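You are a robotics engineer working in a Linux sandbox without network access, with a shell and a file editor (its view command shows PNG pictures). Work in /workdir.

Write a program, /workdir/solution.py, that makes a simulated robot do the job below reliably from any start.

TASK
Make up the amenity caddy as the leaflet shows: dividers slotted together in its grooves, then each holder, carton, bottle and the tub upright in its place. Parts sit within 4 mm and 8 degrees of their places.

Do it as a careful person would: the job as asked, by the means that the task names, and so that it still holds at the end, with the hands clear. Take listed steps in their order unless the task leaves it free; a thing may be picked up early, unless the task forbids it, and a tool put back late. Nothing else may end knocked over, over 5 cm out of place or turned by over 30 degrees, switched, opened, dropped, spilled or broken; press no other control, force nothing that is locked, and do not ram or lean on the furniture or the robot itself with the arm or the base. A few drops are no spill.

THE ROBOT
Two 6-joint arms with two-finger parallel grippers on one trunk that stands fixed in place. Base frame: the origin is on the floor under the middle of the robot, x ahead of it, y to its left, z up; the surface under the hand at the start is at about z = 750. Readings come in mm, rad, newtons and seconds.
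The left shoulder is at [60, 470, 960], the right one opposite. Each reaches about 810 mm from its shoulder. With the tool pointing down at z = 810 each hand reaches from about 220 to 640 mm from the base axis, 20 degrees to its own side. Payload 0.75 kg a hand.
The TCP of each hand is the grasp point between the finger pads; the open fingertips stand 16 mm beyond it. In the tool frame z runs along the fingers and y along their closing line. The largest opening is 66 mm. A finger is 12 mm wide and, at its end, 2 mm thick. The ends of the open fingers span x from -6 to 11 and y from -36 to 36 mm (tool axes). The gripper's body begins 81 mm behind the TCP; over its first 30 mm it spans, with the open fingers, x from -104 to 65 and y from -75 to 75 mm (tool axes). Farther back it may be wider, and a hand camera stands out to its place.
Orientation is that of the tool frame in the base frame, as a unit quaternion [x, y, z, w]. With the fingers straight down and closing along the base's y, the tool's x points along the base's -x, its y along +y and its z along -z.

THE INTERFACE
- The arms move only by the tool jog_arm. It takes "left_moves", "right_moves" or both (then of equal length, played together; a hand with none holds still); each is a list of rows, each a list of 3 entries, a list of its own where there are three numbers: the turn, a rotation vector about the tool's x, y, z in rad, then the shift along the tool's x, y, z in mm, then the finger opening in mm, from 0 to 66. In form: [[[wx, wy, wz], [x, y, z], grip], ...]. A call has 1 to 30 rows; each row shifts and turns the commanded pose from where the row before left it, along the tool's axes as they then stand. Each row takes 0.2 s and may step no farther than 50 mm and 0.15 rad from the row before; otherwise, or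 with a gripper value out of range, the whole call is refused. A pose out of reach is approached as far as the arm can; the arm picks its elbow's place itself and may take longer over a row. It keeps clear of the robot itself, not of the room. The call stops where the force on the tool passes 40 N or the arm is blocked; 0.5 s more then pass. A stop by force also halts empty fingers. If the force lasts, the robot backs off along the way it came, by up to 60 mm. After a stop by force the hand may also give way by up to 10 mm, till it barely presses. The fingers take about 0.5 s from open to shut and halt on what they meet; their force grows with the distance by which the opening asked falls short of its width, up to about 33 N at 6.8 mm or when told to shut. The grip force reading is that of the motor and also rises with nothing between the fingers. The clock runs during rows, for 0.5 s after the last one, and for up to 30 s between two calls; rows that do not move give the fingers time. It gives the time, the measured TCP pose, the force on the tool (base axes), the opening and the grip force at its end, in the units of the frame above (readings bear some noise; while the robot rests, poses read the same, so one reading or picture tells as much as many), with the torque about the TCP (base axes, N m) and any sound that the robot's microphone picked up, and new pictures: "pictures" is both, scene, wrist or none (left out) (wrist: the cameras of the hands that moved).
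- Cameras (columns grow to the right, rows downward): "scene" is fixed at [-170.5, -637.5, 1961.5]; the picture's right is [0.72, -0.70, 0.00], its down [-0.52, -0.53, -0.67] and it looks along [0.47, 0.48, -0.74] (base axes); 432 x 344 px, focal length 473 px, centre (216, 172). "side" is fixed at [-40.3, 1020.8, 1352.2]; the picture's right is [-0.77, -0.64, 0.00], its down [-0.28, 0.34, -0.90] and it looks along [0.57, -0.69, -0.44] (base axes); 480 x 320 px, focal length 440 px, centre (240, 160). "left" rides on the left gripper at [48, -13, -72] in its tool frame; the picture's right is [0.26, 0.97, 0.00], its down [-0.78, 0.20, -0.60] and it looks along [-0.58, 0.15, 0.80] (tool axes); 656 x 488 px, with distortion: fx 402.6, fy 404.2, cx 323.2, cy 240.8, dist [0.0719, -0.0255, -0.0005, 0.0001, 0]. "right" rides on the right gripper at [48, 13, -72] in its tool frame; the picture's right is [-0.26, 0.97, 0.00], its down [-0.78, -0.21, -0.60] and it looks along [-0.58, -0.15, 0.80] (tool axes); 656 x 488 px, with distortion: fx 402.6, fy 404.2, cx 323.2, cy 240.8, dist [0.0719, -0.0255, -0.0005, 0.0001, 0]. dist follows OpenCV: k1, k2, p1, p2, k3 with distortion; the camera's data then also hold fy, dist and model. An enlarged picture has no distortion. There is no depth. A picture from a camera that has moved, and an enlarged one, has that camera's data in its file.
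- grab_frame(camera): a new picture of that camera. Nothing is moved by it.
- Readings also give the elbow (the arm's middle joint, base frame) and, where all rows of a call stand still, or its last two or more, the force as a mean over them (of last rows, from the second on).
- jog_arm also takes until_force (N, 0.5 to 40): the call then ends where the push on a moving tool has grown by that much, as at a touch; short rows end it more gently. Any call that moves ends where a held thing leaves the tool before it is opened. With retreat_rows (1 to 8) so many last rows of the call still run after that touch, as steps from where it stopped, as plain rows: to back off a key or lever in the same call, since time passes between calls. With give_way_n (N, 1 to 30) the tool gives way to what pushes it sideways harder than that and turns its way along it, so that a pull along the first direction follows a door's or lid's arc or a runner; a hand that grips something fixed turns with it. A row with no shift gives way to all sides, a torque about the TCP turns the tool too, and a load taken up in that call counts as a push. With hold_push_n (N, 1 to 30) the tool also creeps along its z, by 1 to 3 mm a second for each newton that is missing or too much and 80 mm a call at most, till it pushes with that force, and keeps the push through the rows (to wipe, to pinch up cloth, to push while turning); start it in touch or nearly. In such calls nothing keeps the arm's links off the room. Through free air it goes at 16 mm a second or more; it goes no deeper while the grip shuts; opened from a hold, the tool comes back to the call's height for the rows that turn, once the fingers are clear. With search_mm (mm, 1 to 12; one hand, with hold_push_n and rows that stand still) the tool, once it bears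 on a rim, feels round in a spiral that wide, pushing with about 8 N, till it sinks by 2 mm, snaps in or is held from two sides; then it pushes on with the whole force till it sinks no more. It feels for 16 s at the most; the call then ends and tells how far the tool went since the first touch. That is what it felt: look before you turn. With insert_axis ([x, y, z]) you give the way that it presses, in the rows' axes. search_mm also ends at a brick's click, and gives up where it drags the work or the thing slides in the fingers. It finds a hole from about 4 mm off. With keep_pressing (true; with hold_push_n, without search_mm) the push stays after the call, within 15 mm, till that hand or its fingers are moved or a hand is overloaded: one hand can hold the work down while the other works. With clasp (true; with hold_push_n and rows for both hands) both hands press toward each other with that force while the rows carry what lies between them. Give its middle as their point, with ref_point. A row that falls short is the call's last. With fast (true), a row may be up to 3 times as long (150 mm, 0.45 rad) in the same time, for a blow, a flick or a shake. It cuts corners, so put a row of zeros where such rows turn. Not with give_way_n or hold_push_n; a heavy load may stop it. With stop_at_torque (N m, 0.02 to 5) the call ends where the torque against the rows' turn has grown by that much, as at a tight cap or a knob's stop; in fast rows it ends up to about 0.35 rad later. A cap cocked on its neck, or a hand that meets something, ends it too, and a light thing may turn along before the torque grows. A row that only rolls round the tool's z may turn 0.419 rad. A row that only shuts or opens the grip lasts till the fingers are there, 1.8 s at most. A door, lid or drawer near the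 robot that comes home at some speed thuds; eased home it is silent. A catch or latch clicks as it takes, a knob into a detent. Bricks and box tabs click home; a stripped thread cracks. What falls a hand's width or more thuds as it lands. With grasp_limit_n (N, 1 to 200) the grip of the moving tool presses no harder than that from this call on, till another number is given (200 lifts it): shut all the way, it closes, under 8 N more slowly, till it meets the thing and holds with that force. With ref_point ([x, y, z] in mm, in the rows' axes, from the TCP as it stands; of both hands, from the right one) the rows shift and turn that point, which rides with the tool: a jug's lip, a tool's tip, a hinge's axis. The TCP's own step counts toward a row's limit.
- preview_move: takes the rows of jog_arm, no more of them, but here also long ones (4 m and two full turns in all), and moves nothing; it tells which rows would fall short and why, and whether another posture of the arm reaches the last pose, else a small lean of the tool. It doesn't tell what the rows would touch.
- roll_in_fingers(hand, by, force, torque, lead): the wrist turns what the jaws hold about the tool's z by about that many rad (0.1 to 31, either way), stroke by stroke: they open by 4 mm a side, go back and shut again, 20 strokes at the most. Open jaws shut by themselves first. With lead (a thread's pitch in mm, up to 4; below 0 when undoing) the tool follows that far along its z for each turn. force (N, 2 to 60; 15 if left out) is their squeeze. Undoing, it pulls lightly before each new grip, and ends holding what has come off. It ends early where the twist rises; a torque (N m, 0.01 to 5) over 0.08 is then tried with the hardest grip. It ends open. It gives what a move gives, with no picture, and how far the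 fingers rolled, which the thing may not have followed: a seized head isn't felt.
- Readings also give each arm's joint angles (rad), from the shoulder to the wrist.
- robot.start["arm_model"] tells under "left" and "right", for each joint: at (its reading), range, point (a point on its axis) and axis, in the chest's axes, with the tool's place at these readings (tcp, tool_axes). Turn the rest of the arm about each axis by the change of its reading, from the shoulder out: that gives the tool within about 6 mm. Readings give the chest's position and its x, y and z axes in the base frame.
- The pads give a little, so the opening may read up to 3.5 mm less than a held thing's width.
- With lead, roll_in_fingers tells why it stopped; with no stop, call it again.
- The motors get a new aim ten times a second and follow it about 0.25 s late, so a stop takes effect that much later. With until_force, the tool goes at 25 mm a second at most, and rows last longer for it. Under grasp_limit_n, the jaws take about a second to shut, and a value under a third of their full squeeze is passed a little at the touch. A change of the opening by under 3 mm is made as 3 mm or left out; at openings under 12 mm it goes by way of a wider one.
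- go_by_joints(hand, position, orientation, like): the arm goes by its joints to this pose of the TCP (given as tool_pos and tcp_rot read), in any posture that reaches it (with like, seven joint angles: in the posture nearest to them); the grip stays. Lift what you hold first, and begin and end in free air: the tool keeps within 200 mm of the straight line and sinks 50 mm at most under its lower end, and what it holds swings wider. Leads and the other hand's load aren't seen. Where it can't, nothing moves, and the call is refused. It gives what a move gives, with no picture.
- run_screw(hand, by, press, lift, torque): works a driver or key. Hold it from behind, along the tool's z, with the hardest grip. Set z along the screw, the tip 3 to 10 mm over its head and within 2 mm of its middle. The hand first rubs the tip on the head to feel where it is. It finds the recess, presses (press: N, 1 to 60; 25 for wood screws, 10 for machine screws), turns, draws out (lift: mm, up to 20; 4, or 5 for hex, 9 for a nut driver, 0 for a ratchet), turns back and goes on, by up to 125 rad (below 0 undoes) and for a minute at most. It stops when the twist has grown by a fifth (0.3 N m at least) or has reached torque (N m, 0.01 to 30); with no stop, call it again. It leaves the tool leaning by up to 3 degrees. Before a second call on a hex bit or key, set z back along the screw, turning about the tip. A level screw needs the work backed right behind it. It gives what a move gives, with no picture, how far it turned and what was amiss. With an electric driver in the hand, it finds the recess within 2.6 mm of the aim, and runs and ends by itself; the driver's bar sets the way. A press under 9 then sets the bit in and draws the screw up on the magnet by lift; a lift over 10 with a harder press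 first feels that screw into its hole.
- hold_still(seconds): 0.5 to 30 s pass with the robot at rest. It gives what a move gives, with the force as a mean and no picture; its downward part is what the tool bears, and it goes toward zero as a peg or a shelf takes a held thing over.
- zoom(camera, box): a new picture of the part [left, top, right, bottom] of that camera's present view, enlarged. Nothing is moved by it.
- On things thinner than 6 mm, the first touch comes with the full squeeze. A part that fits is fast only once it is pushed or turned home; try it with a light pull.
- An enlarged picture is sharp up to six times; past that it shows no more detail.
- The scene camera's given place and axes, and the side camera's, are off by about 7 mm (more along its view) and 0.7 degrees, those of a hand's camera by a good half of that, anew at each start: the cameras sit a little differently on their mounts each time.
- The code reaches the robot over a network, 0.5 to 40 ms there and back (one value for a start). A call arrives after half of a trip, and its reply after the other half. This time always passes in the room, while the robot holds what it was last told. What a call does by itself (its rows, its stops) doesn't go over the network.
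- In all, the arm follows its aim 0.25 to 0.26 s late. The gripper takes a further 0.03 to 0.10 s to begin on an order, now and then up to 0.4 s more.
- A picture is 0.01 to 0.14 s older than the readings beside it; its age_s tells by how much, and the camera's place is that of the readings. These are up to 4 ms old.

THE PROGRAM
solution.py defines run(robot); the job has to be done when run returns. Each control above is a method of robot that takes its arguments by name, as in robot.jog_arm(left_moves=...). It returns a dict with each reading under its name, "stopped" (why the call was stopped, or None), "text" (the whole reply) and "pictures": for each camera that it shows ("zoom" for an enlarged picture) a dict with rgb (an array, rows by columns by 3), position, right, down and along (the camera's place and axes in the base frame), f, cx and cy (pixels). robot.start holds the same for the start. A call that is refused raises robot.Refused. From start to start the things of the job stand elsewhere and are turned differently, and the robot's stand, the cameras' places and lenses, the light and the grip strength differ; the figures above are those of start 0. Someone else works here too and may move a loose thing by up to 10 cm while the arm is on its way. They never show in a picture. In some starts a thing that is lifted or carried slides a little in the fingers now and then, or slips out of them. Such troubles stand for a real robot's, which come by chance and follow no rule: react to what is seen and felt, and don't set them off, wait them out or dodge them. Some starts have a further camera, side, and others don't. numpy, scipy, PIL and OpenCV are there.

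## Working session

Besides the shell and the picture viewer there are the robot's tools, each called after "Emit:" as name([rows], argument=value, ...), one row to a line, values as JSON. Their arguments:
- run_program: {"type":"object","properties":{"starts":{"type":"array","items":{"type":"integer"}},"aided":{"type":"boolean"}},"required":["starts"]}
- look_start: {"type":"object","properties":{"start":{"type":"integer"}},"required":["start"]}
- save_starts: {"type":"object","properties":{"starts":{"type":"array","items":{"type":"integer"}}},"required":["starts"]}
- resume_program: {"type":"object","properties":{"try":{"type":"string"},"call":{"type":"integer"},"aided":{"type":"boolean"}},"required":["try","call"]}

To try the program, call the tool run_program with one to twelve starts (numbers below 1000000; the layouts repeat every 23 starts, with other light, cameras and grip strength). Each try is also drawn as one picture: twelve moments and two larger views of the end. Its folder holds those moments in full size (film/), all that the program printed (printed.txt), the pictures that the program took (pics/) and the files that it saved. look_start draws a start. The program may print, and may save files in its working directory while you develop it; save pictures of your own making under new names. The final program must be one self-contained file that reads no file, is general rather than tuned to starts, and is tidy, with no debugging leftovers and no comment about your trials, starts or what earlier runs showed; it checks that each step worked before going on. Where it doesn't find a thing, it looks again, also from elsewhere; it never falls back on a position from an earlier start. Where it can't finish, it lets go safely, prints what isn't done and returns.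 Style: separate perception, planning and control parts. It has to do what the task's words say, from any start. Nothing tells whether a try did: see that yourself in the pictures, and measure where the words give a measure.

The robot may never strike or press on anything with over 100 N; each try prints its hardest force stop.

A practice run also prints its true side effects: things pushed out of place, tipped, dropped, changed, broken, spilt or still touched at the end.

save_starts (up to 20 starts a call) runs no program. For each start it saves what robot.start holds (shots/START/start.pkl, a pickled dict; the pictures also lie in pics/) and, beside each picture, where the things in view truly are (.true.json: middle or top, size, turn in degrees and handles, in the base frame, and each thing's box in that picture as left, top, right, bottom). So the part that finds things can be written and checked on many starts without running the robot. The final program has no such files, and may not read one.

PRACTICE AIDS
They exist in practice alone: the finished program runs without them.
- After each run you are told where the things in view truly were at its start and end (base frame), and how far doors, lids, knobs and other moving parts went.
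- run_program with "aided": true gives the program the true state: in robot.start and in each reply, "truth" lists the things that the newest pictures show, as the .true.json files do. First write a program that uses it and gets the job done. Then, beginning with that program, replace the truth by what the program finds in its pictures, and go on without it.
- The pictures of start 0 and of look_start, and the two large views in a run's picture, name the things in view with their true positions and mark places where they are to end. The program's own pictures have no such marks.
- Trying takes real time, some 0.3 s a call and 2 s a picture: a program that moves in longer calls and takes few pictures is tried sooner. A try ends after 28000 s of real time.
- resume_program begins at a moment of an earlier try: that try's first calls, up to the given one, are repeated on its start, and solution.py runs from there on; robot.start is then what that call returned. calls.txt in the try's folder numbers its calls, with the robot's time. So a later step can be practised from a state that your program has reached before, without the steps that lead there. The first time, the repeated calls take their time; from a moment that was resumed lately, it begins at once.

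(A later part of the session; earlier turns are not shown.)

View /workdir/tmp/a.jpg

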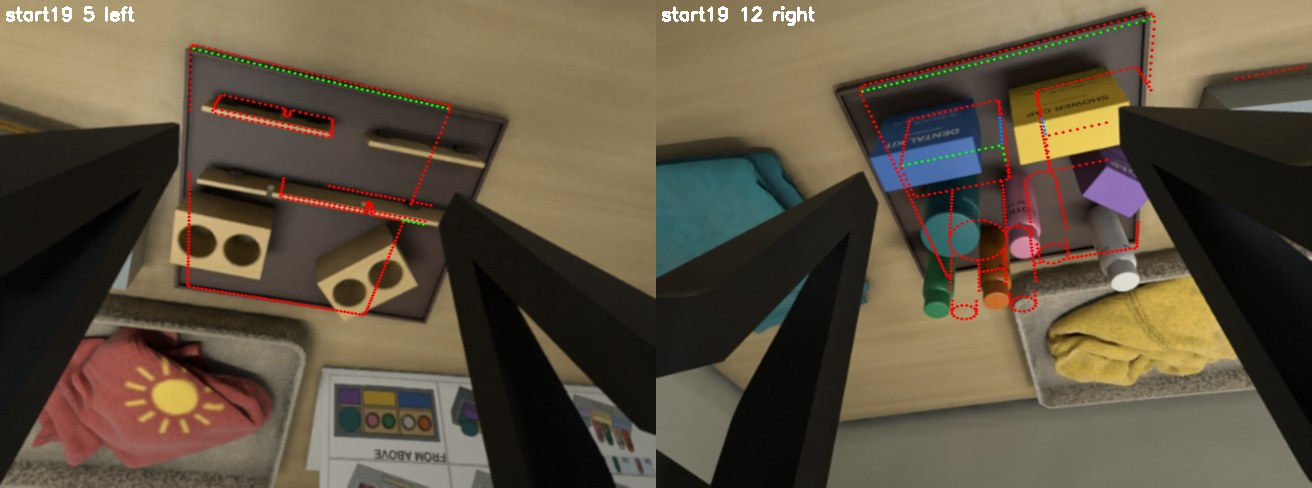

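```bash
cd /workdir; wc -l src/*.py; cat src/a_head.py src/b_models.py
```

```text
  148 src/a_head.py
  209 src/b_models.py
  328 src/c_vision.py
  206 src/d_belief.py
  299 src/e_planning.py
  157 src/f_control.py
  253 src/g_job.py
 1600 total
"""Make up the amenity caddy as its leaflet shows.

The caddy is drawn to where both arms reach it, filled in the leaflet's order and slid back.
One hand carries each part while the other hand's camera watches it go in.

Parts of this file: geometry, models, perception, planning, control, job.
Units are mm, rad and s. A pose is a 4 x 4 matrix; a twist is a small turn about a
thing's origin followed by a shift, both along the base's axes.
"""
import functools
import itertools
from collections import namedtuple

import cv2
import numpy as np
from scipy.ndimage import gaussian_filter1d, maximum_filter1d
from scipy.spatial import ConvexHull
from scipy.spatial.transform import Rotation


# ======================================================================================
# Geometry
# ======================================================================================

X, Y, Z = np.eye(3)
DEG = np.pi / 180


def unit(v):
    return v / np.maximum(np.linalg.norm(v, axis=-1, keepdims=True), 1e-12)


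def skew(v):
    return np.array([[0, -v[2], v[1]], [v[2], 0, -v[0]], [-v[1], v[0], 0]], float)


def spin(turn):
    """Rotation matrix of a rotation vector."""
    return cv2.Rodrigues(np.asarray(turn, float))[0]


def turn_of(rotation):
    return Rotation.from_matrix(rotation).as_rotvec()


def frame(rotation=np.eye(3), place=(0, 0, 0)):
    pose = np.eye(4)
    pose[:3, :3], pose[:3, 3] = rotation, place
    return pose


def upright(place, yaw=0.0):
    return frame(spin(Z * yaw), place)


def inverse(pose):
    return frame(pose[:3, :3].T, -pose[:3, :3].T @ pose[:3, 3])


def carry(pose, points):
    """Points of a thing's own frame in the frame that its pose is given in."""
    return np.asarray(points, float) @ pose[:3, :3].T + pose[:3, 3]


def shifted(pose, shift):
    return frame(pose[:3, :3], pose[:3, 3] + shift)


def nudged(pose, twist):
    return frame(spin(twist[:3]) @ pose[:3, :3], pose[:3, 3] + twist[3:])


def twist_between(start, end):
    return np.r_[turn_of(end[:3, :3] @ start[:3, :3].T), end[:3, 3] - start[:3, 3]]


def lever(offset):
    """Turns a twist about one point into the same motion about a point offset from it."""
    matrix = np.eye(6)
    matrix[3:, :3] = -skew(offset)
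    return matrix


def yaw_of(pose):
    return np.arctan2(pose[1, 0], pose[0, 0])


def tilt_of(pose):
    return np.arccos(np.clip(pose[2, 2], -1, 1))


def wrapped(angle, period=2 * np.pi):
    return (angle + period / 2) % period - period / 2


def spread(turn, shift):
    """Covariance of a twist from its standard deviations (numbers or triples)."""
    return np.diag(np.r_[np.broadcast_to(turn, 3), np.broadcast_to(shift, 3)].astype(float) ** 2)


class Solid:
    """A convex piece of a thing; it may have a paint of its own."""

    def __init__(self, corners, paint=None):
        self.corners = np.array(corners, float)
        planes = np.unique(ConvexHull(self.corners).equations.round(7), axis=0)
        self.normals, self.offsets = planes[:, :3], planes[:, 3]
        self.paint = paint

    def distance(self, points):
        """About how far the points lie outside; below zero inside."""
        return (points @ self.normals.T + self.offsets).max(-1)

    def hit(self, eye, rays, grown=0.0):
        """How far along each ray the solid begins (inf for a miss), and at which face."""
        slope = rays @ self.normals.T
        slope[np.abs(slope) < 1e-9] = 1e-9
        reach = (grown - self.offsets - self.normals @ eye) / slope
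        entries = np.where(slope < 0, reach, -np.inf)
        enter, leave = entries.max(1), np.where(slope > 0, reach, np.inf).min(1)
        return np.where((enter < leave) & (leave > 0), enter, np.inf), entries.argmax(1)


def block(xs, ys, zs, paint=None):
    return Solid(list(itertools.product(xs, ys, zs)), paint)


def circle(radius, z, x=0.0, count=24):
    angles = np.arange(count) * 2 * np.pi / count
    return np.c_[x + radius * np.cos(angles), radius * np.sin(angles), np.full(count, z)]


def drum(radius, bottom, top, x=0.0, paint=None):
    return Solid(np.r_[circle(radius, bottom, x), circle(radius, top, x)], paint)


def rectangle(length, width, z):
    return np.array([[-length, -width, 2 * z], [length, -width, 2 * z],
                     [length, width, 2 * z], [-length, width, 2 * z]]) / 2


def loop_lines(polygon):
    return list(zip(polygon, np.roll(polygon, -1, axis=0)))


def prism_lines(polygon, depth):
    polygon = np.array(polygon, float)
    return loop_lines(polygon) + loop_lines(polygon + depth) + list(zip(polygon, polygon + depth))


# ======================================================================================
# Models: the things, the leaflet's plan and the robot
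# ======================================================================================

TABLE, PLATFORM_EDGE = 750.0, 170.0
TRAY_FLOOR = 5.0
CADDY_SIZE, CADDY_WALL, CADDY_FLOOR = (252.0, 116.0, 44.0), 10.0, 10.0
GROOVE_WIDTH, GROOVE_DEPTH = 5.0, 4.0
LONG_GROOVE, SHORT_GROOVES = -9.5, (-29.5, 58.5)
BORES, BORE_RADIUS, BORE_FLOOR = (-19.5, 19.5), 16.25, 6.0


class Shape:
    """How a thing looks. Its origin is the middle of its foot, x its length and z its height.

    lines are straight edges, rings are (radius, z, x) and flanks are (radius, bottom, top) of
    round sides. period is the yaw after which it looks the same, 0 for a round thing.
    """

    def __init__(self, size, solids, lines=(), rings=(), flanks=(), period=np.pi):
        self.size = np.array(size, float)
        self.solids, self.rings, self.flanks, self.period = solids, rings, flanks, period
        self.lines = np.array(lines, float).reshape(-1, 2, 3)
        self.corners = np.concatenate([solid.corners for solid in solids])
        self.hull = Solid(self.corners)
        self.centre, self.extent = (self.corners.min(0) + self.corners.max(0)) / 2, np.ptp(self.corners, axis=0) / 2
        self.radius = np.linalg.norm(self.corners - self.centre, axis=1).max()

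    def distance(self, points):
        return np.min([solid.distance(points) for solid in self.solids], axis=0)


def box_shape(length, width, height):
    solid = block((-length / 2, length / 2), (-width / 2, width / 2), (0, height))
    return Shape((length, width, height), [solid], prism_lines(rectangle(length, width, 0), Z * height))


def basin_solids(length, width, height, wall, floor):
    x, y = length / 2, width / 2
    return ([block((-x, x), (-y, y), (0, floor))]
            + [block((-x, x), (s * y, s * (y - wall)), (0, height)) for s in (-1, 1)]
            + [block((s * x, s * (x - wall)), (-y, y), (0, height)) for s in (-1, 1)])


def notched(start, end, places, width, depth):
    """The corners along a side from start to (not with) end, with notches at these distances."""
    start, along = np.array(start, float), unit(np.subtract(end, start))
    corners = [start]
    for place in sorted(places):
        first, last = start + along * (place - width / 2), start + along * (place + width / 2)
        corners += [first, first + depth, last + depth, last]
    return corners


def caddy_shape():
    length, width, height = CADDY_SIZE
    inner = rectangle(length - 2 * CADDY_WALL, width - 2 * CADDY_WALL, CADDY_FLOOR)
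    x, y = inner[2, :2]
    sides = [([x + g for g in SHORT_GROOVES], -Y), ([y + LONG_GROOVE], X),
             ([x - g for g in SHORT_GROOVES], Y), ([y - LONG_GROOVE], -X)]
    cavity = [corner for (start, end), (places, way) in zip(loop_lines(inner), sides)
              for corner in notched(start, end, places, GROOVE_WIDTH, way * GROOVE_DEPTH)]
    lines = prism_lines(rectangle(length, width, 0), Z * height) + prism_lines(cavity, Z * (height - CADDY_FLOOR))
    solids, tall = basin_solids(*CADDY_SIZE, CADDY_WALL, CADDY_FLOOR), (CADDY_FLOOR, height + 0.02)
    wide, deep = np.array([-0.5, 0.5]) * GROOVE_WIDTH, np.array([-0.02, GROOVE_DEPTH])
    for side in (-1, 1):
        solids.append(block(side * (x + deep), LONG_GROOVE + wide, tall, 'groove'))
        solids += [block(place + wide, side * (y + deep), tall, 'groove') for place in SHORT_GROOVES]
    solids.append(block((-47, 47), (-width / 2 - 0.02, -width / 2), (12, 32), 'label'))
    lines += loop_lines(np.array([(u, -width / 2, z) for u, z in ((-47, 12), (47, 12), (47, 32), (-47, 32))]))
    return Shape(CADDY_SIZE, solids, lines, period=2 * np.pi)


def tray_shape(length, width):
    lines = prism_lines(rectangle(length, width, 0), Z * 11)
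    return Shape((length, width, 11), basin_solids(length, width, 11, 4, TRAY_FLOOR), lines)


def divider_shape(length, top_slots=(), foot_slots=()):
    x, height = length / 2, 34.0
    face = (notched((-x, -2, 0), (x, -2, 0), [x + s for s in foot_slots], GROOVE_WIDTH, Z * 17) + [(x, -2, 0)]
            + notched((x, -2, height), (-x, -2, height), [x - s for s in top_slots], GROOVE_WIDTH, -Z * 17)
            + [(-x, -2, height)])
    cuts = [-x] + [s + side * GROOVE_WIDTH / 2 for s in (*top_slots, *foot_slots) for side in (-1, 1)] + [x]
    solids = [block(xs, (-2, 2), (0, height)) for xs in zip(cuts[::2], cuts[1::2])]
    solids.append(block((-x, x), (-2, 2), (0, 17) if top_slots else (17, height)))
    return Shape((length, 4, height), solids, prism_lines(face, Y * 4), period=2 * np.pi)


def holder_shape():
    shape = box_shape(81, 53, 48)
    shape.solids += [drum(BORE_RADIUS, 47.9, 48.02, x, 'bore') for x in BORES]
    shape.rings = [(BORE_RADIUS, 48.03, x) for x in BORES]
    return shape


def bottle_shape():
    body = Solid(np.r_[circle(15.5, 0), circle(15.5, 73), circle(12.5, 77)])
    return Shape((31, 31, 95), [body, drum(12.5, 77, 95)], rings=[(15.5, 0, 0), (12.5, 95, 0)],
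                 flanks=[(15.5, 3, 71), (12.5, 79, 94)], period=0)


def tub_shape():
    return Shape((52, 52, 74), [drum(26, 0, 74)], rings=[(26, 0, 0), (26, 74, 0)], flanks=[(26, 2, 72)], period=0)


CADDY, HOLDER, BOTTLE, TUB = caddy_shape(), holder_shape(), bottle_shape(), tub_shape()
LONG_DIVIDER = divider_shape(239, top_slots=SHORT_GROOVES)
SHORT_DIVIDER = divider_shape(103, foot_slots=[LONG_GROOVE])
LARGE_CARTON, SMALL_CARTON = box_shape(80, 32, 68), box_shape(52, 32, 62)

# name: (shape, paint)
THINGS = {
    'caddy': (CADDY, 'grey'),
    'fittings tray': (tray_shape(280, 230), 'brown'),
    'toiletries tray': (tray_shape(250, 230), 'brown'),
    'long divider': (LONG_DIVIDER, 'wood'),
    'first short divider': (SHORT_DIVIDER, 'wood'),
    'second short divider': (SHORT_DIVIDER, 'wood'),
    'first holder': (HOLDER, 'wood'),
    'second holder': (HOLDER, 'wood'),
    'tub': (TUB, 'teal'),
    'dental kit': (LARGE_CARTON, 'blue'),
    'shower cap': (LARGE_CARTON, 'yellow'),
    'soap': (SMALL_CARTON, 'purple'),
    'shampoo': (BOTTLE, 'orange'),
    'conditioner': (BOTTLE, 'white'),
    'shower gel': (BOTTLE, 'green'),
    'lotion': (BOTTLE, 'pink'),
}
TRAYS = ['fittings tray', 'toiletries tray']
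PARTS = [name for name in THINGS if name not in ['caddy'] + TRAYS]


HANDS = ('left', 'right')
SHOULDERS = {'left': np.array([60.0, 470.0, 960.0]), 'right': np.array([60.0, -470.0, 960.0])}
UPPER_ARM, FOREARM, HAND_LENGTH, ELBOW_KINK = 305.94, 300.0, 199.7, 0.1974
WIDEST = 66.0
FINGERTIP = np.array([3.1, 0.0, 16.0])
CAMERA_PLACES = {'left': np.array([48.0, -13.0, -72.0]), 'right': np.array([48.0, 13.0, -72.0])}


def other_hand(hand):
    return HANDS[hand == 'left']


def finger_corners(side, opening, sections):
    """Sections of a finger are rows of z, x from, x to, inner y and outer y, with y from the pad's face."""
    return np.array([(x, side * (opening / 2 + y), z) for z, x0, x1, y0, y1 in sections
                     for x in (x0, x1) for y in (y0, y1)])


@functools.lru_cache(None)
def fingertips_shape(opening):
    """The outline of the fingers' ends as the hand's own camera sees it, in the tool frame."""
    fingers = [finger_corners(side, opening, [(16, -2, 8.25, 0.1, 0.3), (-4, -8.8, 12.45, 1.9, 8.7)])
               for side in (-1, 1)]
    lines = [(corners[i], 0.2 * corners[i] + 0.8 * corners[j]) for corners in fingers
             for i, j in ((0, 4), (3, 7), (0, 2), (2, 0))]
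    return Shape((0, 0, 0), [Solid(corners) for corners in fingers], lines)


@functools.lru_cache(None)
def gripper_shape(opening):
    """The gripper in its tool frame: fingers, rail, camera mounts and wrist."""
    sections = [(16, -2, 8.3, 0, 2), (-34, -21, 22, 4, 24.5), (-48, -28, 26, 4, 26), (-76, -20, 20, 6, 28)]
    solids = [Solid(finger_corners(side, opening, sections)) for side in (-1, 1)]
    solids += [block((-28, 28), (-76, 76), (-112, -76)), block((28, 66), (-24, 24), (-102, -78)),
               block((-106, -28), (-26, 26), (-150, -84)), block((-36, 36), (-36, 36), (-225, -112))]
    return Shape((170, 152, 0), solids)


def arm_links(hand, joints):
    """The elbow, the wrist and the tool's pose at these joint angles."""
    waist, shoulder, elbow, forearm, wrist, roll = joints
    plane = spin(Z * waist)
    lower = plane @ spin(Y * (shoulder + elbow))
    rotation = lower @ spin(Z * forearm) @ spin(Y * wrist) @ spin(Z * roll)
    elbow_place = SHOULDERS[hand] + (plane @ spin(Y * (shoulder + ELBOW_KINK)))[:, 2] * UPPER_ARM
    wrist_place = elbow_place + lower[:, 2] * FOREARM
    return elbow_place, wrist_place, frame(rotation, wrist_place + rotation[:, 2] * HAND_LENGTH)


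def tool_at(hand, joints):
    return arm_links(hand, joints)[2]


def stretch(hand, tool):
    """From the shoulder to the wrist."""
    return tool[:3, 3] - tool[:3, 2] * HAND_LENGTH - SHOULDERS[hand]


def joints_for(hand, tool):
    """Joint angles for a tool pose, elbow up; for a pose too far off, those of the stretched arm."""
    wrist = stretch(hand, tool)
    span = min(np.linalg.norm(wrist), UPPER_ARM + FOREARM - 0.5)
    waist, slope = np.arctan2(wrist[1], wrist[0]), np.arctan2(np.hypot(*wrist[:2]), wrist[2])
    upper = slope - np.arccos(min((UPPER_ARM ** 2 + span ** 2 - FOREARM ** 2) / (2 * UPPER_ARM * span), 1))
    lower = slope + np.arccos(min((FOREARM ** 2 + span ** 2 - UPPER_ARM ** 2) / (2 * FOREARM * span), 1))
    turn = (spin(Z * waist) @ spin(Y * lower)).T @ tool[:3, :3]
    return np.array([waist, upper - ELBOW_KINK, lower - upper + ELBOW_KINK, np.arctan2(turn[1, 2], turn[0, 2]),
                     np.arccos(np.clip(turn[2, 2], -1, 1)), np.arctan2(turn[2, 1], -turn[2, 0])])


def tool_rotation(heading, lean=0.0, bank=0.0):
    """Fingers down with the camera looking along the heading, then leaning that way, then banked sideways."""
    return spin(Z * heading) @ spin(-Y * lean) @ spin(X * bank) @ np.diag([-1.0, 1.0, -1.0])
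```

```bash
cd /workdir; cat src/c_vision.py
```

```text
# ======================================================================================
# Perception, part 1: what one picture tells
# ======================================================================================

# A colour is (log R/G, log B/G, log lightness) in a picture balanced on the table.
# paint: the mean colour and its spread, first on faces that look up, then on the sides
PAINTS = {
    'table': [(0.135, -0.30, -0.10), (0.025, 0.04, 0.28), (0.135, -0.30, -0.10), (0.025, 0.04, 0.28)],
    'wood': [(0.155, -0.38, 0.18), (0.025, 0.04, 0.16), (0.20, -0.46, -0.67), (0.035, 0.055, 0.32)],
    'bore': [(0.24, -0.54, -1.00), (0.04, 0.08, 0.25), (0.24, -0.54, -1.00), (0.04, 0.08, 0.25)],
    'grey': [(-0.04, -0.02, 0.06), (0.025, 0.03, 0.17), (-0.02, -0.09, -0.63), (0.07, 0.10, 0.26)],
    'groove': [(-0.08, -0.02, -1.10), (0.07, 0.07, 0.45), (-0.08, -0.02, -1.40), (0.07, 0.07, 0.45)],
    'label': [(0.22, -0.80, -0.50), (0.05, 0.14, 0.25), (0.22, -0.80, -0.50), (0.05, 0.14, 0.25)],
    'brown': [(0.17, -0.13, -0.85), (0.04, 0.055, 0.27), (0.22, -0.24, -1.20), (0.045, 0.07, 0.30)],
    'black': [(0.02, -0.05, -1.40), (0.10, 0.12, 0.35), (0.05, -0.10, -1.70), (0.10, 0.15, 0.35)],
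    'white': [(0.02, -0.07, 0.43), (0.025, 0.03, 0.13), (0.03, -0.06, -0.14), (0.045, 0.05, 0.29)],
    'yellow': [(0.15, -0.85, 0.24), (0.025, 0.08, 0.14), (0.19, -1.05, -0.42), (0.035, 0.11, 0.33)],
    'orange': [(0.57, -0.80, -0.12), (0.04, 0.09, 0.15), (0.60, -1.05, -0.80), (0.06, 0.22, 0.33)],
    'pink': [(0.42, 0.11, 0.20), (0.03, 0.04, 0.14), (0.47, 0.13, -0.48), (0.06, 0.06, 0.32)],
    'purple': [(0.27, 0.47, 0.03), (0.03, 0.05, 0.15), (0.31, 0.39, -0.90), (0.08, 0.13, 0.35)],
    'blue': [(-0.37, 0.40, -0.12), (0.045, 0.045, 0.14), (-0.35, 0.37, -0.63), (0.09, 0.08, 0.26)],
    'teal': [(-0.63, -0.01, -0.37), (0.09, 0.035, 0.16), (-0.86, 0.02, -1.10), (0.19, 0.055, 0.31)],
    'green': [(-0.68, -0.43, -0.44), (0.05, 0.045, 0.14), (-0.80, -0.46, -1.05), (0.11, 0.08, 0.29)],
}
# Each paint has two rows in these tables: its top and its side.
TONE_OF = {paint: 2 * index for index, paint in enumerate(PAINTS)}
TONE_MEANS, TONE_SPREADS = np.array(list(PAINTS.values()), np.float32).reshape(-1, 2, 3).transpose(1, 0, 2)

Body = namedtuple('Body', 'shape paint pose grown')
Edges = namedtuple('Edges', 'pixels normals means spreads weights slopes')
Sighting = namedtuple('Sighting', 'twist information quality count')


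def colour_of(rgb):
    rgb = np.maximum(rgb, 0) + np.float32(4)
    logs = np.log(rgb)
    return np.stack([logs[..., 0] - logs[..., 1], logs[..., 2] - logs[..., 1], np.log(rgb.sum(-1) / 390)], -1)


def likeness(colours, mean, spreads):
    """Near 1 for colours within the spreads of the mean, falling toward 0 farther off."""
    return 1 / (1 + ((((colours - mean) / spreads) ** 2).sum(-1) / 14) ** 2)


def white_balance(rgb):
    """Gains that give the table, which fills much of the picture, its standard colour."""
    pixels = cv2.GaussianBlur(rgb, (0, 0), 2)[::4, ::4].reshape(-1, 3).astype(float)
    a, b, light = colour_of(pixels).T
    wooden = (a > 0) & (a < 0.3) & (b < -0.17) & (b > -0.48) & (light > -1)
    table = np.median(pixels[wooden], axis=0) if wooden.mean() > 0.03 else np.array([150.0, 131.0, 95.0])
    return (np.array([150.0, 131.0, 95.0]) / table).astype(np.float32)


class View:
    """A picture and its camera. pose starts as the robot reads it and is then corrected."""

    def __init__(self, picture, gains):
        self.rgb = cv2.GaussianBlur(picture['rgb'].astype(np.float32), (0, 0), 0.7) * gains
        self.size = np.array(self.rgb.shape[1::-1])
        axes = np.column_stack([picture['right'], picture['down'], picture['along']])
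        self.pose = frame(Rotation.from_matrix(axes).as_matrix(), picture['position'])
        self.focal = np.array([picture['f'], picture.get('fy', picture['f'])], float)
        self.centre = np.array([picture['cx'], picture['cy']]) - 0.5
        self.dist = np.array(picture.get('dist', np.zeros(5)), float)

    @property
    def eye(self):
        return self.pose[:3, 3]

    def distorted(self, flat):
        k1, k2, p1, p2, k3 = self.dist
        x, y = flat[..., 0], flat[..., 1]
        r = np.minimum(x * x + y * y, 1.5)
        gain = 1 + r * (k1 + r * (k2 + r * k3))
        return np.stack([x * gain + 2 * p1 * x * y + p2 * (r + 2 * x * x),
                         y * gain + p1 * (r + 2 * y * y) + 2 * p2 * x * y], -1)

    def project(self, points):
        local = (points - self.eye) @ self.pose[:3, :3]
        flat = local[..., :2] / np.maximum(local[..., 2:], 1e-3)
        return self.distorted(np.clip(flat, -20, 20)) * self.focal + self.centre

    def rays(self, pixels):
        seen = flat = (pixels - self.centre) / self.focal
        for _ in range(4):
            flat = flat + seen - self.distorted(flat)
        return unit(np.c_[flat, np.ones(len(flat))] @ self.pose[:3, :3].T)

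    def shows(self, pixels, margin=3):
        return ((pixels >= margin) & (pixels < self.size - 1 - margin)).all(-1)

    def colours(self, pixels):
        """Colours at a table (rows by columns by 2) of pixel places."""
        pixels = pixels.astype(np.float32)
        return cv2.remap(self.rgb, pixels[..., 0], pixels[..., 1], cv2.INTER_CUBIC, borderMode=cv2.BORDER_REPLICATE)


def cast(eye, rays, bodies):
    """For each ray: how far it gets, the index of the body that it meets (or -1) and the tone there."""
    depth, met = np.full(len(rays), np.inf), np.full(len(rays), -1)
    tones = np.full(len(rays), TONE_OF['table'])
    for index, body in enumerate(bodies):
        rotation = body.pose[:3, :3]
        origin, local = (eye - body.pose[:3, 3]) @ rotation, rays @ rotation
        toward = body.shape.centre - origin
        nearest = np.maximum(local @ toward, 0)
        near = np.flatnonzero(toward @ toward - nearest ** 2 < (body.shape.radius + body.grown) ** 2)
        for solid in body.shape.solids if len(near) else ():
            reach, face = solid.hit(origin, local[near], body.grown)
            first = (reach < depth[near]) & (reach > 0)
            depth[near[first]], met[near[first]] = reach[first], index
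            upward = solid.normals[face[first]] @ rotation[2] > 0.7
            tones[near[first]] = TONE_OF[solid.paint or body.paint] + ~upward
    return depth, met, tones


def edge_points(shape, eye, step):
    """Points and tangents along a shape's edges as seen from eye, all in the shape's frame."""
    lines = list(shape.lines)
    for radius, bottom, top in shape.flanks:
        off = np.arccos(min(radius / max(np.hypot(*eye[:2]), 1e-6), 1))
        for angle in np.arctan2(eye[1], eye[0]) + np.array([-off, off]) if off else ():
            side = radius * np.array([np.cos(angle), np.sin(angle), 0])
            lines.append((side + Z * bottom, side + Z * top))
    points, tangents = [], []
    for start, end in lines:
        length = np.linalg.norm(end - start)
        count = max(int(length / step), 1)
        points.append(start + np.outer((np.arange(count) + 0.5) / count, end - start))
        tangents.append(np.tile((end - start) / length, (count, 1)))
    for radius, z, x in shape.rings:
        ring = circle(radius, z, x, max(int(2 * np.pi * radius / step), 16))
        points.append(ring)
        tangents.append(np.cross(Z, ring - (x, 0, z)) / radius)
    return np.concatenate(points), np.concatenate(tangents)


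def trace(view, body, others, pivot):
    """The edges that a body should show, with the colours to expect on its own side and beyond.

    slopes tell by how many pixels each moves along its normal under a twist about the pivot.
    """
    eye = carry(inverse(body.pose), view.eye)
    pixel = max(np.linalg.norm(eye - body.shape.centre), 80) / view.focal[0]
    points, tangents = edge_points(body.shape, eye, min(7 * pixel, 5))
    points, tangents = carry(body.pose, points), tangents @ body.pose[:3, :3].T
    pixels = view.project(points)
    inside = view.shows(pixels, 6)
    points, tangents, pixels = points[inside], tangents[inside], pixels[inside]
    gradient = np.stack([view.project(points + 0.01 * axis) - pixels for axis in np.eye(3)], -1) / 0.01
    along = np.einsum('nij,nj->ni', gradient, tangents)
    normals = unit(along[:, ::-1] * (1, -1))
    bodies = [body] + others
    rays = np.concatenate([unit(points - view.eye)] + [view.rays(pixels + s * 2 * normals) for s in (-1, 1)])
    depth, met, tones = (a.reshape(3, -1) for a in cast(view.eye, rays, bodies))
    distance = np.linalg.norm(points - view.eye, axis=1)
    veiled = np.array([b.grown > 0 for b in bodies] + [False])[met[1:]] & (depth[1:] < distance + 25)
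    keep = (depth[0] > distance - 0.3) & (met[1:] == 0).any(0) & ~veiled.any(0)
    keep &= np.linalg.norm(along, axis=1) * pixel > 0.2
    means, spreads = TONE_MEANS[tones[1:]], TONE_SPREADS[tones[1:]]
    means[..., 2] -= 0.22 * ((depth[1:] > distance + 10) & (met[1:] >= 0) & (tones[1:] % 2 == 0))
    flip = (met[2] == 0) & ((met[1] != 0) | (means[1, :, 2] > means[0, :, 2]))
    normals[flip] *= -1
    means[:, flip], spreads[:, flip] = means[::-1, flip], spreads[::-1, flip]
    difference = means[0] - means[1]
    weights = np.clip(np.linalg.norm(difference / np.hypot(*spreads), axis=1) / 2, 0.2, 1)
    spreads = np.sqrt(spreads ** 2 + (0.15 * difference) ** 2 + (0.01 * np.exp(-means[..., 2:])) ** 2)
    pull = np.einsum('ni,nij->nj', normals, gradient)
    slopes = np.c_[np.cross(points - pivot, pull), pull]
    columns = pixels, normals, means.transpose(1, 0, 2), spreads.transpose(1, 0, 2), weights, slopes
    return Edges(*(column[keep] for column in columns))


def trace_group(view, group, others):
    """The edges of bodies that move as one, about the first one's origin."""
    traced = [trace(view, body, group[:index] + group[index + 1:] + others, group[0].pose[:3, 3])
              for index, body in enumerate(group)]
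    return Edges(*(np.concatenate(column) for column in zip(*traced)))


def edge_evidence(view, edges, reach):
    """Across each edge, pixel by pixel within reach: how much it looks like that edge (0 to 1), and where exactly."""
    offsets = np.arange(-reach - 3, reach + 4)
    places = edges.pixels[:, None] + offsets[:, None] * edges.normals[:, None]
    along = (edges.normals[:, ::-1] * (1, -1))[:, None]
    rgb = np.mean([view.colours(places + s * along) for s in (-2, 0, 2)], axis=0)
    size = np.linalg.norm(gaussian_filter1d(rgb, 0.8, axis=1, order=1), axis=2)
    before, here, after = size[:, 2:-4], size[:, 3:-3], size[:, 4:-2]
    rows, columns = np.nonzero((here >= before) & (here > after) & view.shows(places[:, 3:-3]))
    inner = colour_of((rgb[rows, columns] + rgb[rows, columns + 1]) / 2)
    outer = colour_of((rgb[rows, columns + 5] + rgb[rows, columns + 6]) / 2)
    means, spreads = edges.means[rows], edges.spreads[rows]
    expected = means[:, 0] - means[:, 1]
    way = expected / (spreads ** 2).sum(1)
    share = ((inner - outer) * way).sum(1) / ((expected * way).sum(1) + 1e-6)
    agreement = np.where(edges.weights[rows] > 0.25, np.clip(share / 0.45, 0.05, 1), 0.5)
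    contrast = here[rows, columns] / (np.linalg.norm(rgb[rows, columns + 3], axis=1) + 40)
    strength = np.zeros(here.shape)
    strength[rows, columns] = (agreement * contrast ** 2 / (contrast ** 2 + 0.02 ** 2)
                               * (0.05 + 0.95 * likeness(inner, means[:, 0], spreads[:, 0]))
                               * (0.40 + 0.60 * likeness(outer, means[:, 1], spreads[:, 1])))
    bend = np.minimum(before - 2 * here + after, -1e-6)
    return strength, offsets[3:-3] + np.clip(0.5 * (before - after) / bend, -0.5, 0.5)


def best_guesses(edges, strength, places, covariance, slack, wanted, count=200):
    """Distinct twists that explain many edges, from guesses built by matching one edge after another."""
    rng = np.random.default_rng(0)
    slopes, reach = edges.slopes, strength.shape[1] // 2
    twists, doubts = np.zeros((count, 6)), np.tile(covariance, (count, 1, 1))
    guesses, promise = np.arange(count), strength.max(1) ** 2 + 1e-6
    for _ in range(9):
        offered = rng.choice(len(slopes), (count, 8), p=promise / promise.sum())
        variances = ((slopes[offered] @ doubts) * slopes[offered]).sum(2)
        picked = offered[guesses, variances.argmax(1)]
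        slope, variance = slopes[picked], variances.max(1) + slack ** 2
        misses = places[picked] - (slope * twists).sum(1)[:, None]
        odds = strength[picked] ** 2 * np.exp(-0.5 * misses ** 2 / variance[:, None])
        choice = (np.log(odds + 1e-30) + rng.gumbel(size=odds.shape)).argmax(1)
        lean = np.einsum('gij,gj->gi', doubts, slope) * (odds[guesses, choice] > 0.002)[:, None]
        twists += lean * (misses[guesses, choice] / variance)[:, None]
        doubts -= lean[:, :, None] * lean[:, None, :] / variance[:, None, None]
    twists[0] = 0
    tolerant = gaussian_filter1d(maximum_filter1d(strength, 2 * int(slack) + 1, axis=1), slack / 2, axis=1)
    moves = twists @ slopes.T
    scores = tolerant[np.arange(len(slopes)), np.clip(np.rint(moves).astype(int) + reach, 0, 2 * reach)].sum(1)
    scores -= 0.5 * (np.linalg.solve(covariance, twists.T).T * twists).sum(1)
    chosen = []
    while len(chosen) < wanted and np.isfinite(scores.max()):
        chosen.append(twists[scores.argmax()])
        scores[np.abs(moves - moves[scores.argmax()]).max(1) < 2.5 * slack] = -np.inf
    return chosen


def polish(edges, strength, places, twist, mean, covariance, slack):
    """Robust least squares on the nearest good edges. Gives the twist, its information and each edge's match."""
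    slopes, rows, prior = edges.slopes, np.arange(len(strength)), np.linalg.inv(covariance)
    for width in np.geomspace(2 * slack, 1.2, 7):
        misses = places - (slopes @ twist)[:, None]
        matches = strength * np.exp(-0.5 * (misses / width) ** 2)
        best = matches.argmax(1)
        match = matches[rows, best]
        weights = match / (1 + (misses[rows, best] / (0.6 * width)) ** 2)
        information = (slopes.T * weights) @ slopes
        twist = np.linalg.solve(information + prior, slopes.T @ (weights * places[rows, best]) + prior @ mean)
    return twist, information, match


def twisted(group, twist):
    motion = nudged(group[0].pose, twist) @ inverse(group[0].pose)
    return [body._replace(pose=motion @ body.pose) for body in group]


def fits(view, group, others, covariance, start, doubt, wanted):
    """One round of fitting about a start: for each of some twists, its sighting and the doubt that is left."""
    edges = trace_group(view, twisted(group, start), others)
    if edges.weights.sum() < 8:
        return []
    sigma = np.sqrt(((edges.slopes @ doubt) * edges.slopes).sum(1).max())
    slack = float(np.clip(sigma / 6, 1, 3.5))
    strength, places = edge_evidence(view, edges, int(np.clip(3 * sigma + 3, 6, 90)))
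    results = []
    for step in best_guesses(edges, strength, places, doubt, slack, wanted) if sigma > 1.5 else [np.zeros(6)]:
        step, information, match = polish(edges, strength, places, step, -start, covariance, slack)
        quality = edges.weights @ np.minimum(match / 0.5, 1) / edges.weights.sum()
        moved = np.abs(edges.slopes @ step).max()
        left = np.linalg.inv(np.linalg.inv(covariance) + information * 4 / len(match) / (1 + moved / 4) ** 2)
        twist = np.r_[turn_of(spin(step[:3]) @ spin(start[:3])), step[3:] + start[3:]]
        results.append((Sighting(twist, information, quality, edges.weights.sum()), left if moved > 1.5 else None))
    return results


def locate(view, group, others, covariance):
    """The twist, within the covariance, that fits a group's edges to the picture. None if little of it can show."""
    covariance = covariance + spread(1e-4, 0.02)
    best, best_score = None, -np.inf
    for sighting, doubt in fits(view, group, others, covariance, np.zeros(6), covariance, 3):
        for _ in range(4):
            again = [] if doubt is None else fits(view, group, others, covariance, sighting.twist, doubt, 1)
            if again:
                sighting, doubt = again[0]
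        score = sighting.quality - 0.3 * sighting.twist @ np.linalg.solve(covariance, sighting.twist) / sighting.count
        if score > best_score:
            best, best_score = sighting, score
        if best_score > 0.85:
            break
    return best


def likely_places(view, shape, paint, floor, veils, count=6):
    """Upright poses at which a thing's top face matches the picture, mapped onto the plane of that face."""
    cell, half = 2.0, int(np.hypot(*shape.size[:2]) / 4) + 6
    xs, ys = np.meshgrid(np.arange(150, 760, cell), np.arange(-700, 760, cell))
    points = np.dstack([xs, ys, np.full(xs.shape, floor + shape.size[2])])
    pixels = view.project(points)
    tone = TONE_OF[paint]
    match = likeness(colour_of(view.colours(pixels)), TONE_MEANS[tone], TONE_SPREADS[tone] * (1, 1, 1.3)) - 0.5
    seen = view.shows(pixels) & ((points - view.eye) @ view.pose[:3, 2] > 0)
    if not seen.any():
        return []
    coarse = np.dstack(np.meshgrid(*(np.arange(4.0, size, 8) for size in view.size)))
    veiled = cast(view.eye, view.rays(coarse.reshape(-1, 2)), veils)[1].reshape(coarse.shape[:2]) >= 0
    spots = np.minimum(pixels[seen].astype(int) // 8, np.array(veiled.shape[::-1]) - 1)
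    seen[seen] = ~veiled[spots[:, 1], spots[:, 0]]
    window = tuple(slice(where.min(), where.max() + 1) for where in np.nonzero(seen))
    match, points = np.where(seen, match, 0).astype(np.float32)[window], points[window]
    us, vs = np.meshgrid(*[np.arange(-half, half + 1) * cell] * 2)
    grid = np.dstack([us, vs, np.full(us.shape, shape.size[2] - 0.05)])
    best, best_yaw = np.full(match.shape, -1.0), np.zeros(match.shape)
    step = min(10 * DEG, max(shape.size[1], 8) / shape.size[0] / 2)
    for yaw in np.arange(0, np.pi, step) if shape.period else [0.0]:
        local = grid @ spin(Z * yaw)
        outside = shape.hull.distance(local)
        top = outside < 0.3
        for bore in (solid for solid in shape.solids if solid.paint == 'bore'):
            top &= bore.distance(local) > 0
        around = ~top & (outside < 8)
        kernel = (top / top.sum() - around / around.sum()).astype(np.float32)
        score = cv2.filter2D(match, -1, kernel, borderType=cv2.BORDER_CONSTANT)
        best_yaw[score > best], best = yaw, np.maximum(score, best)
    poses = []
    while len(poses) < count and best.max() > 0.15:
        spot = np.unravel_index(best.argmax(), best.shape)
        poses.append(upright((*points[spot][:2], floor), best_yaw[spot]))
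        best[np.linalg.norm(points - points[spot], axis=2) < max(12, shape.size[0] / 4)] = -1
    return poses
```

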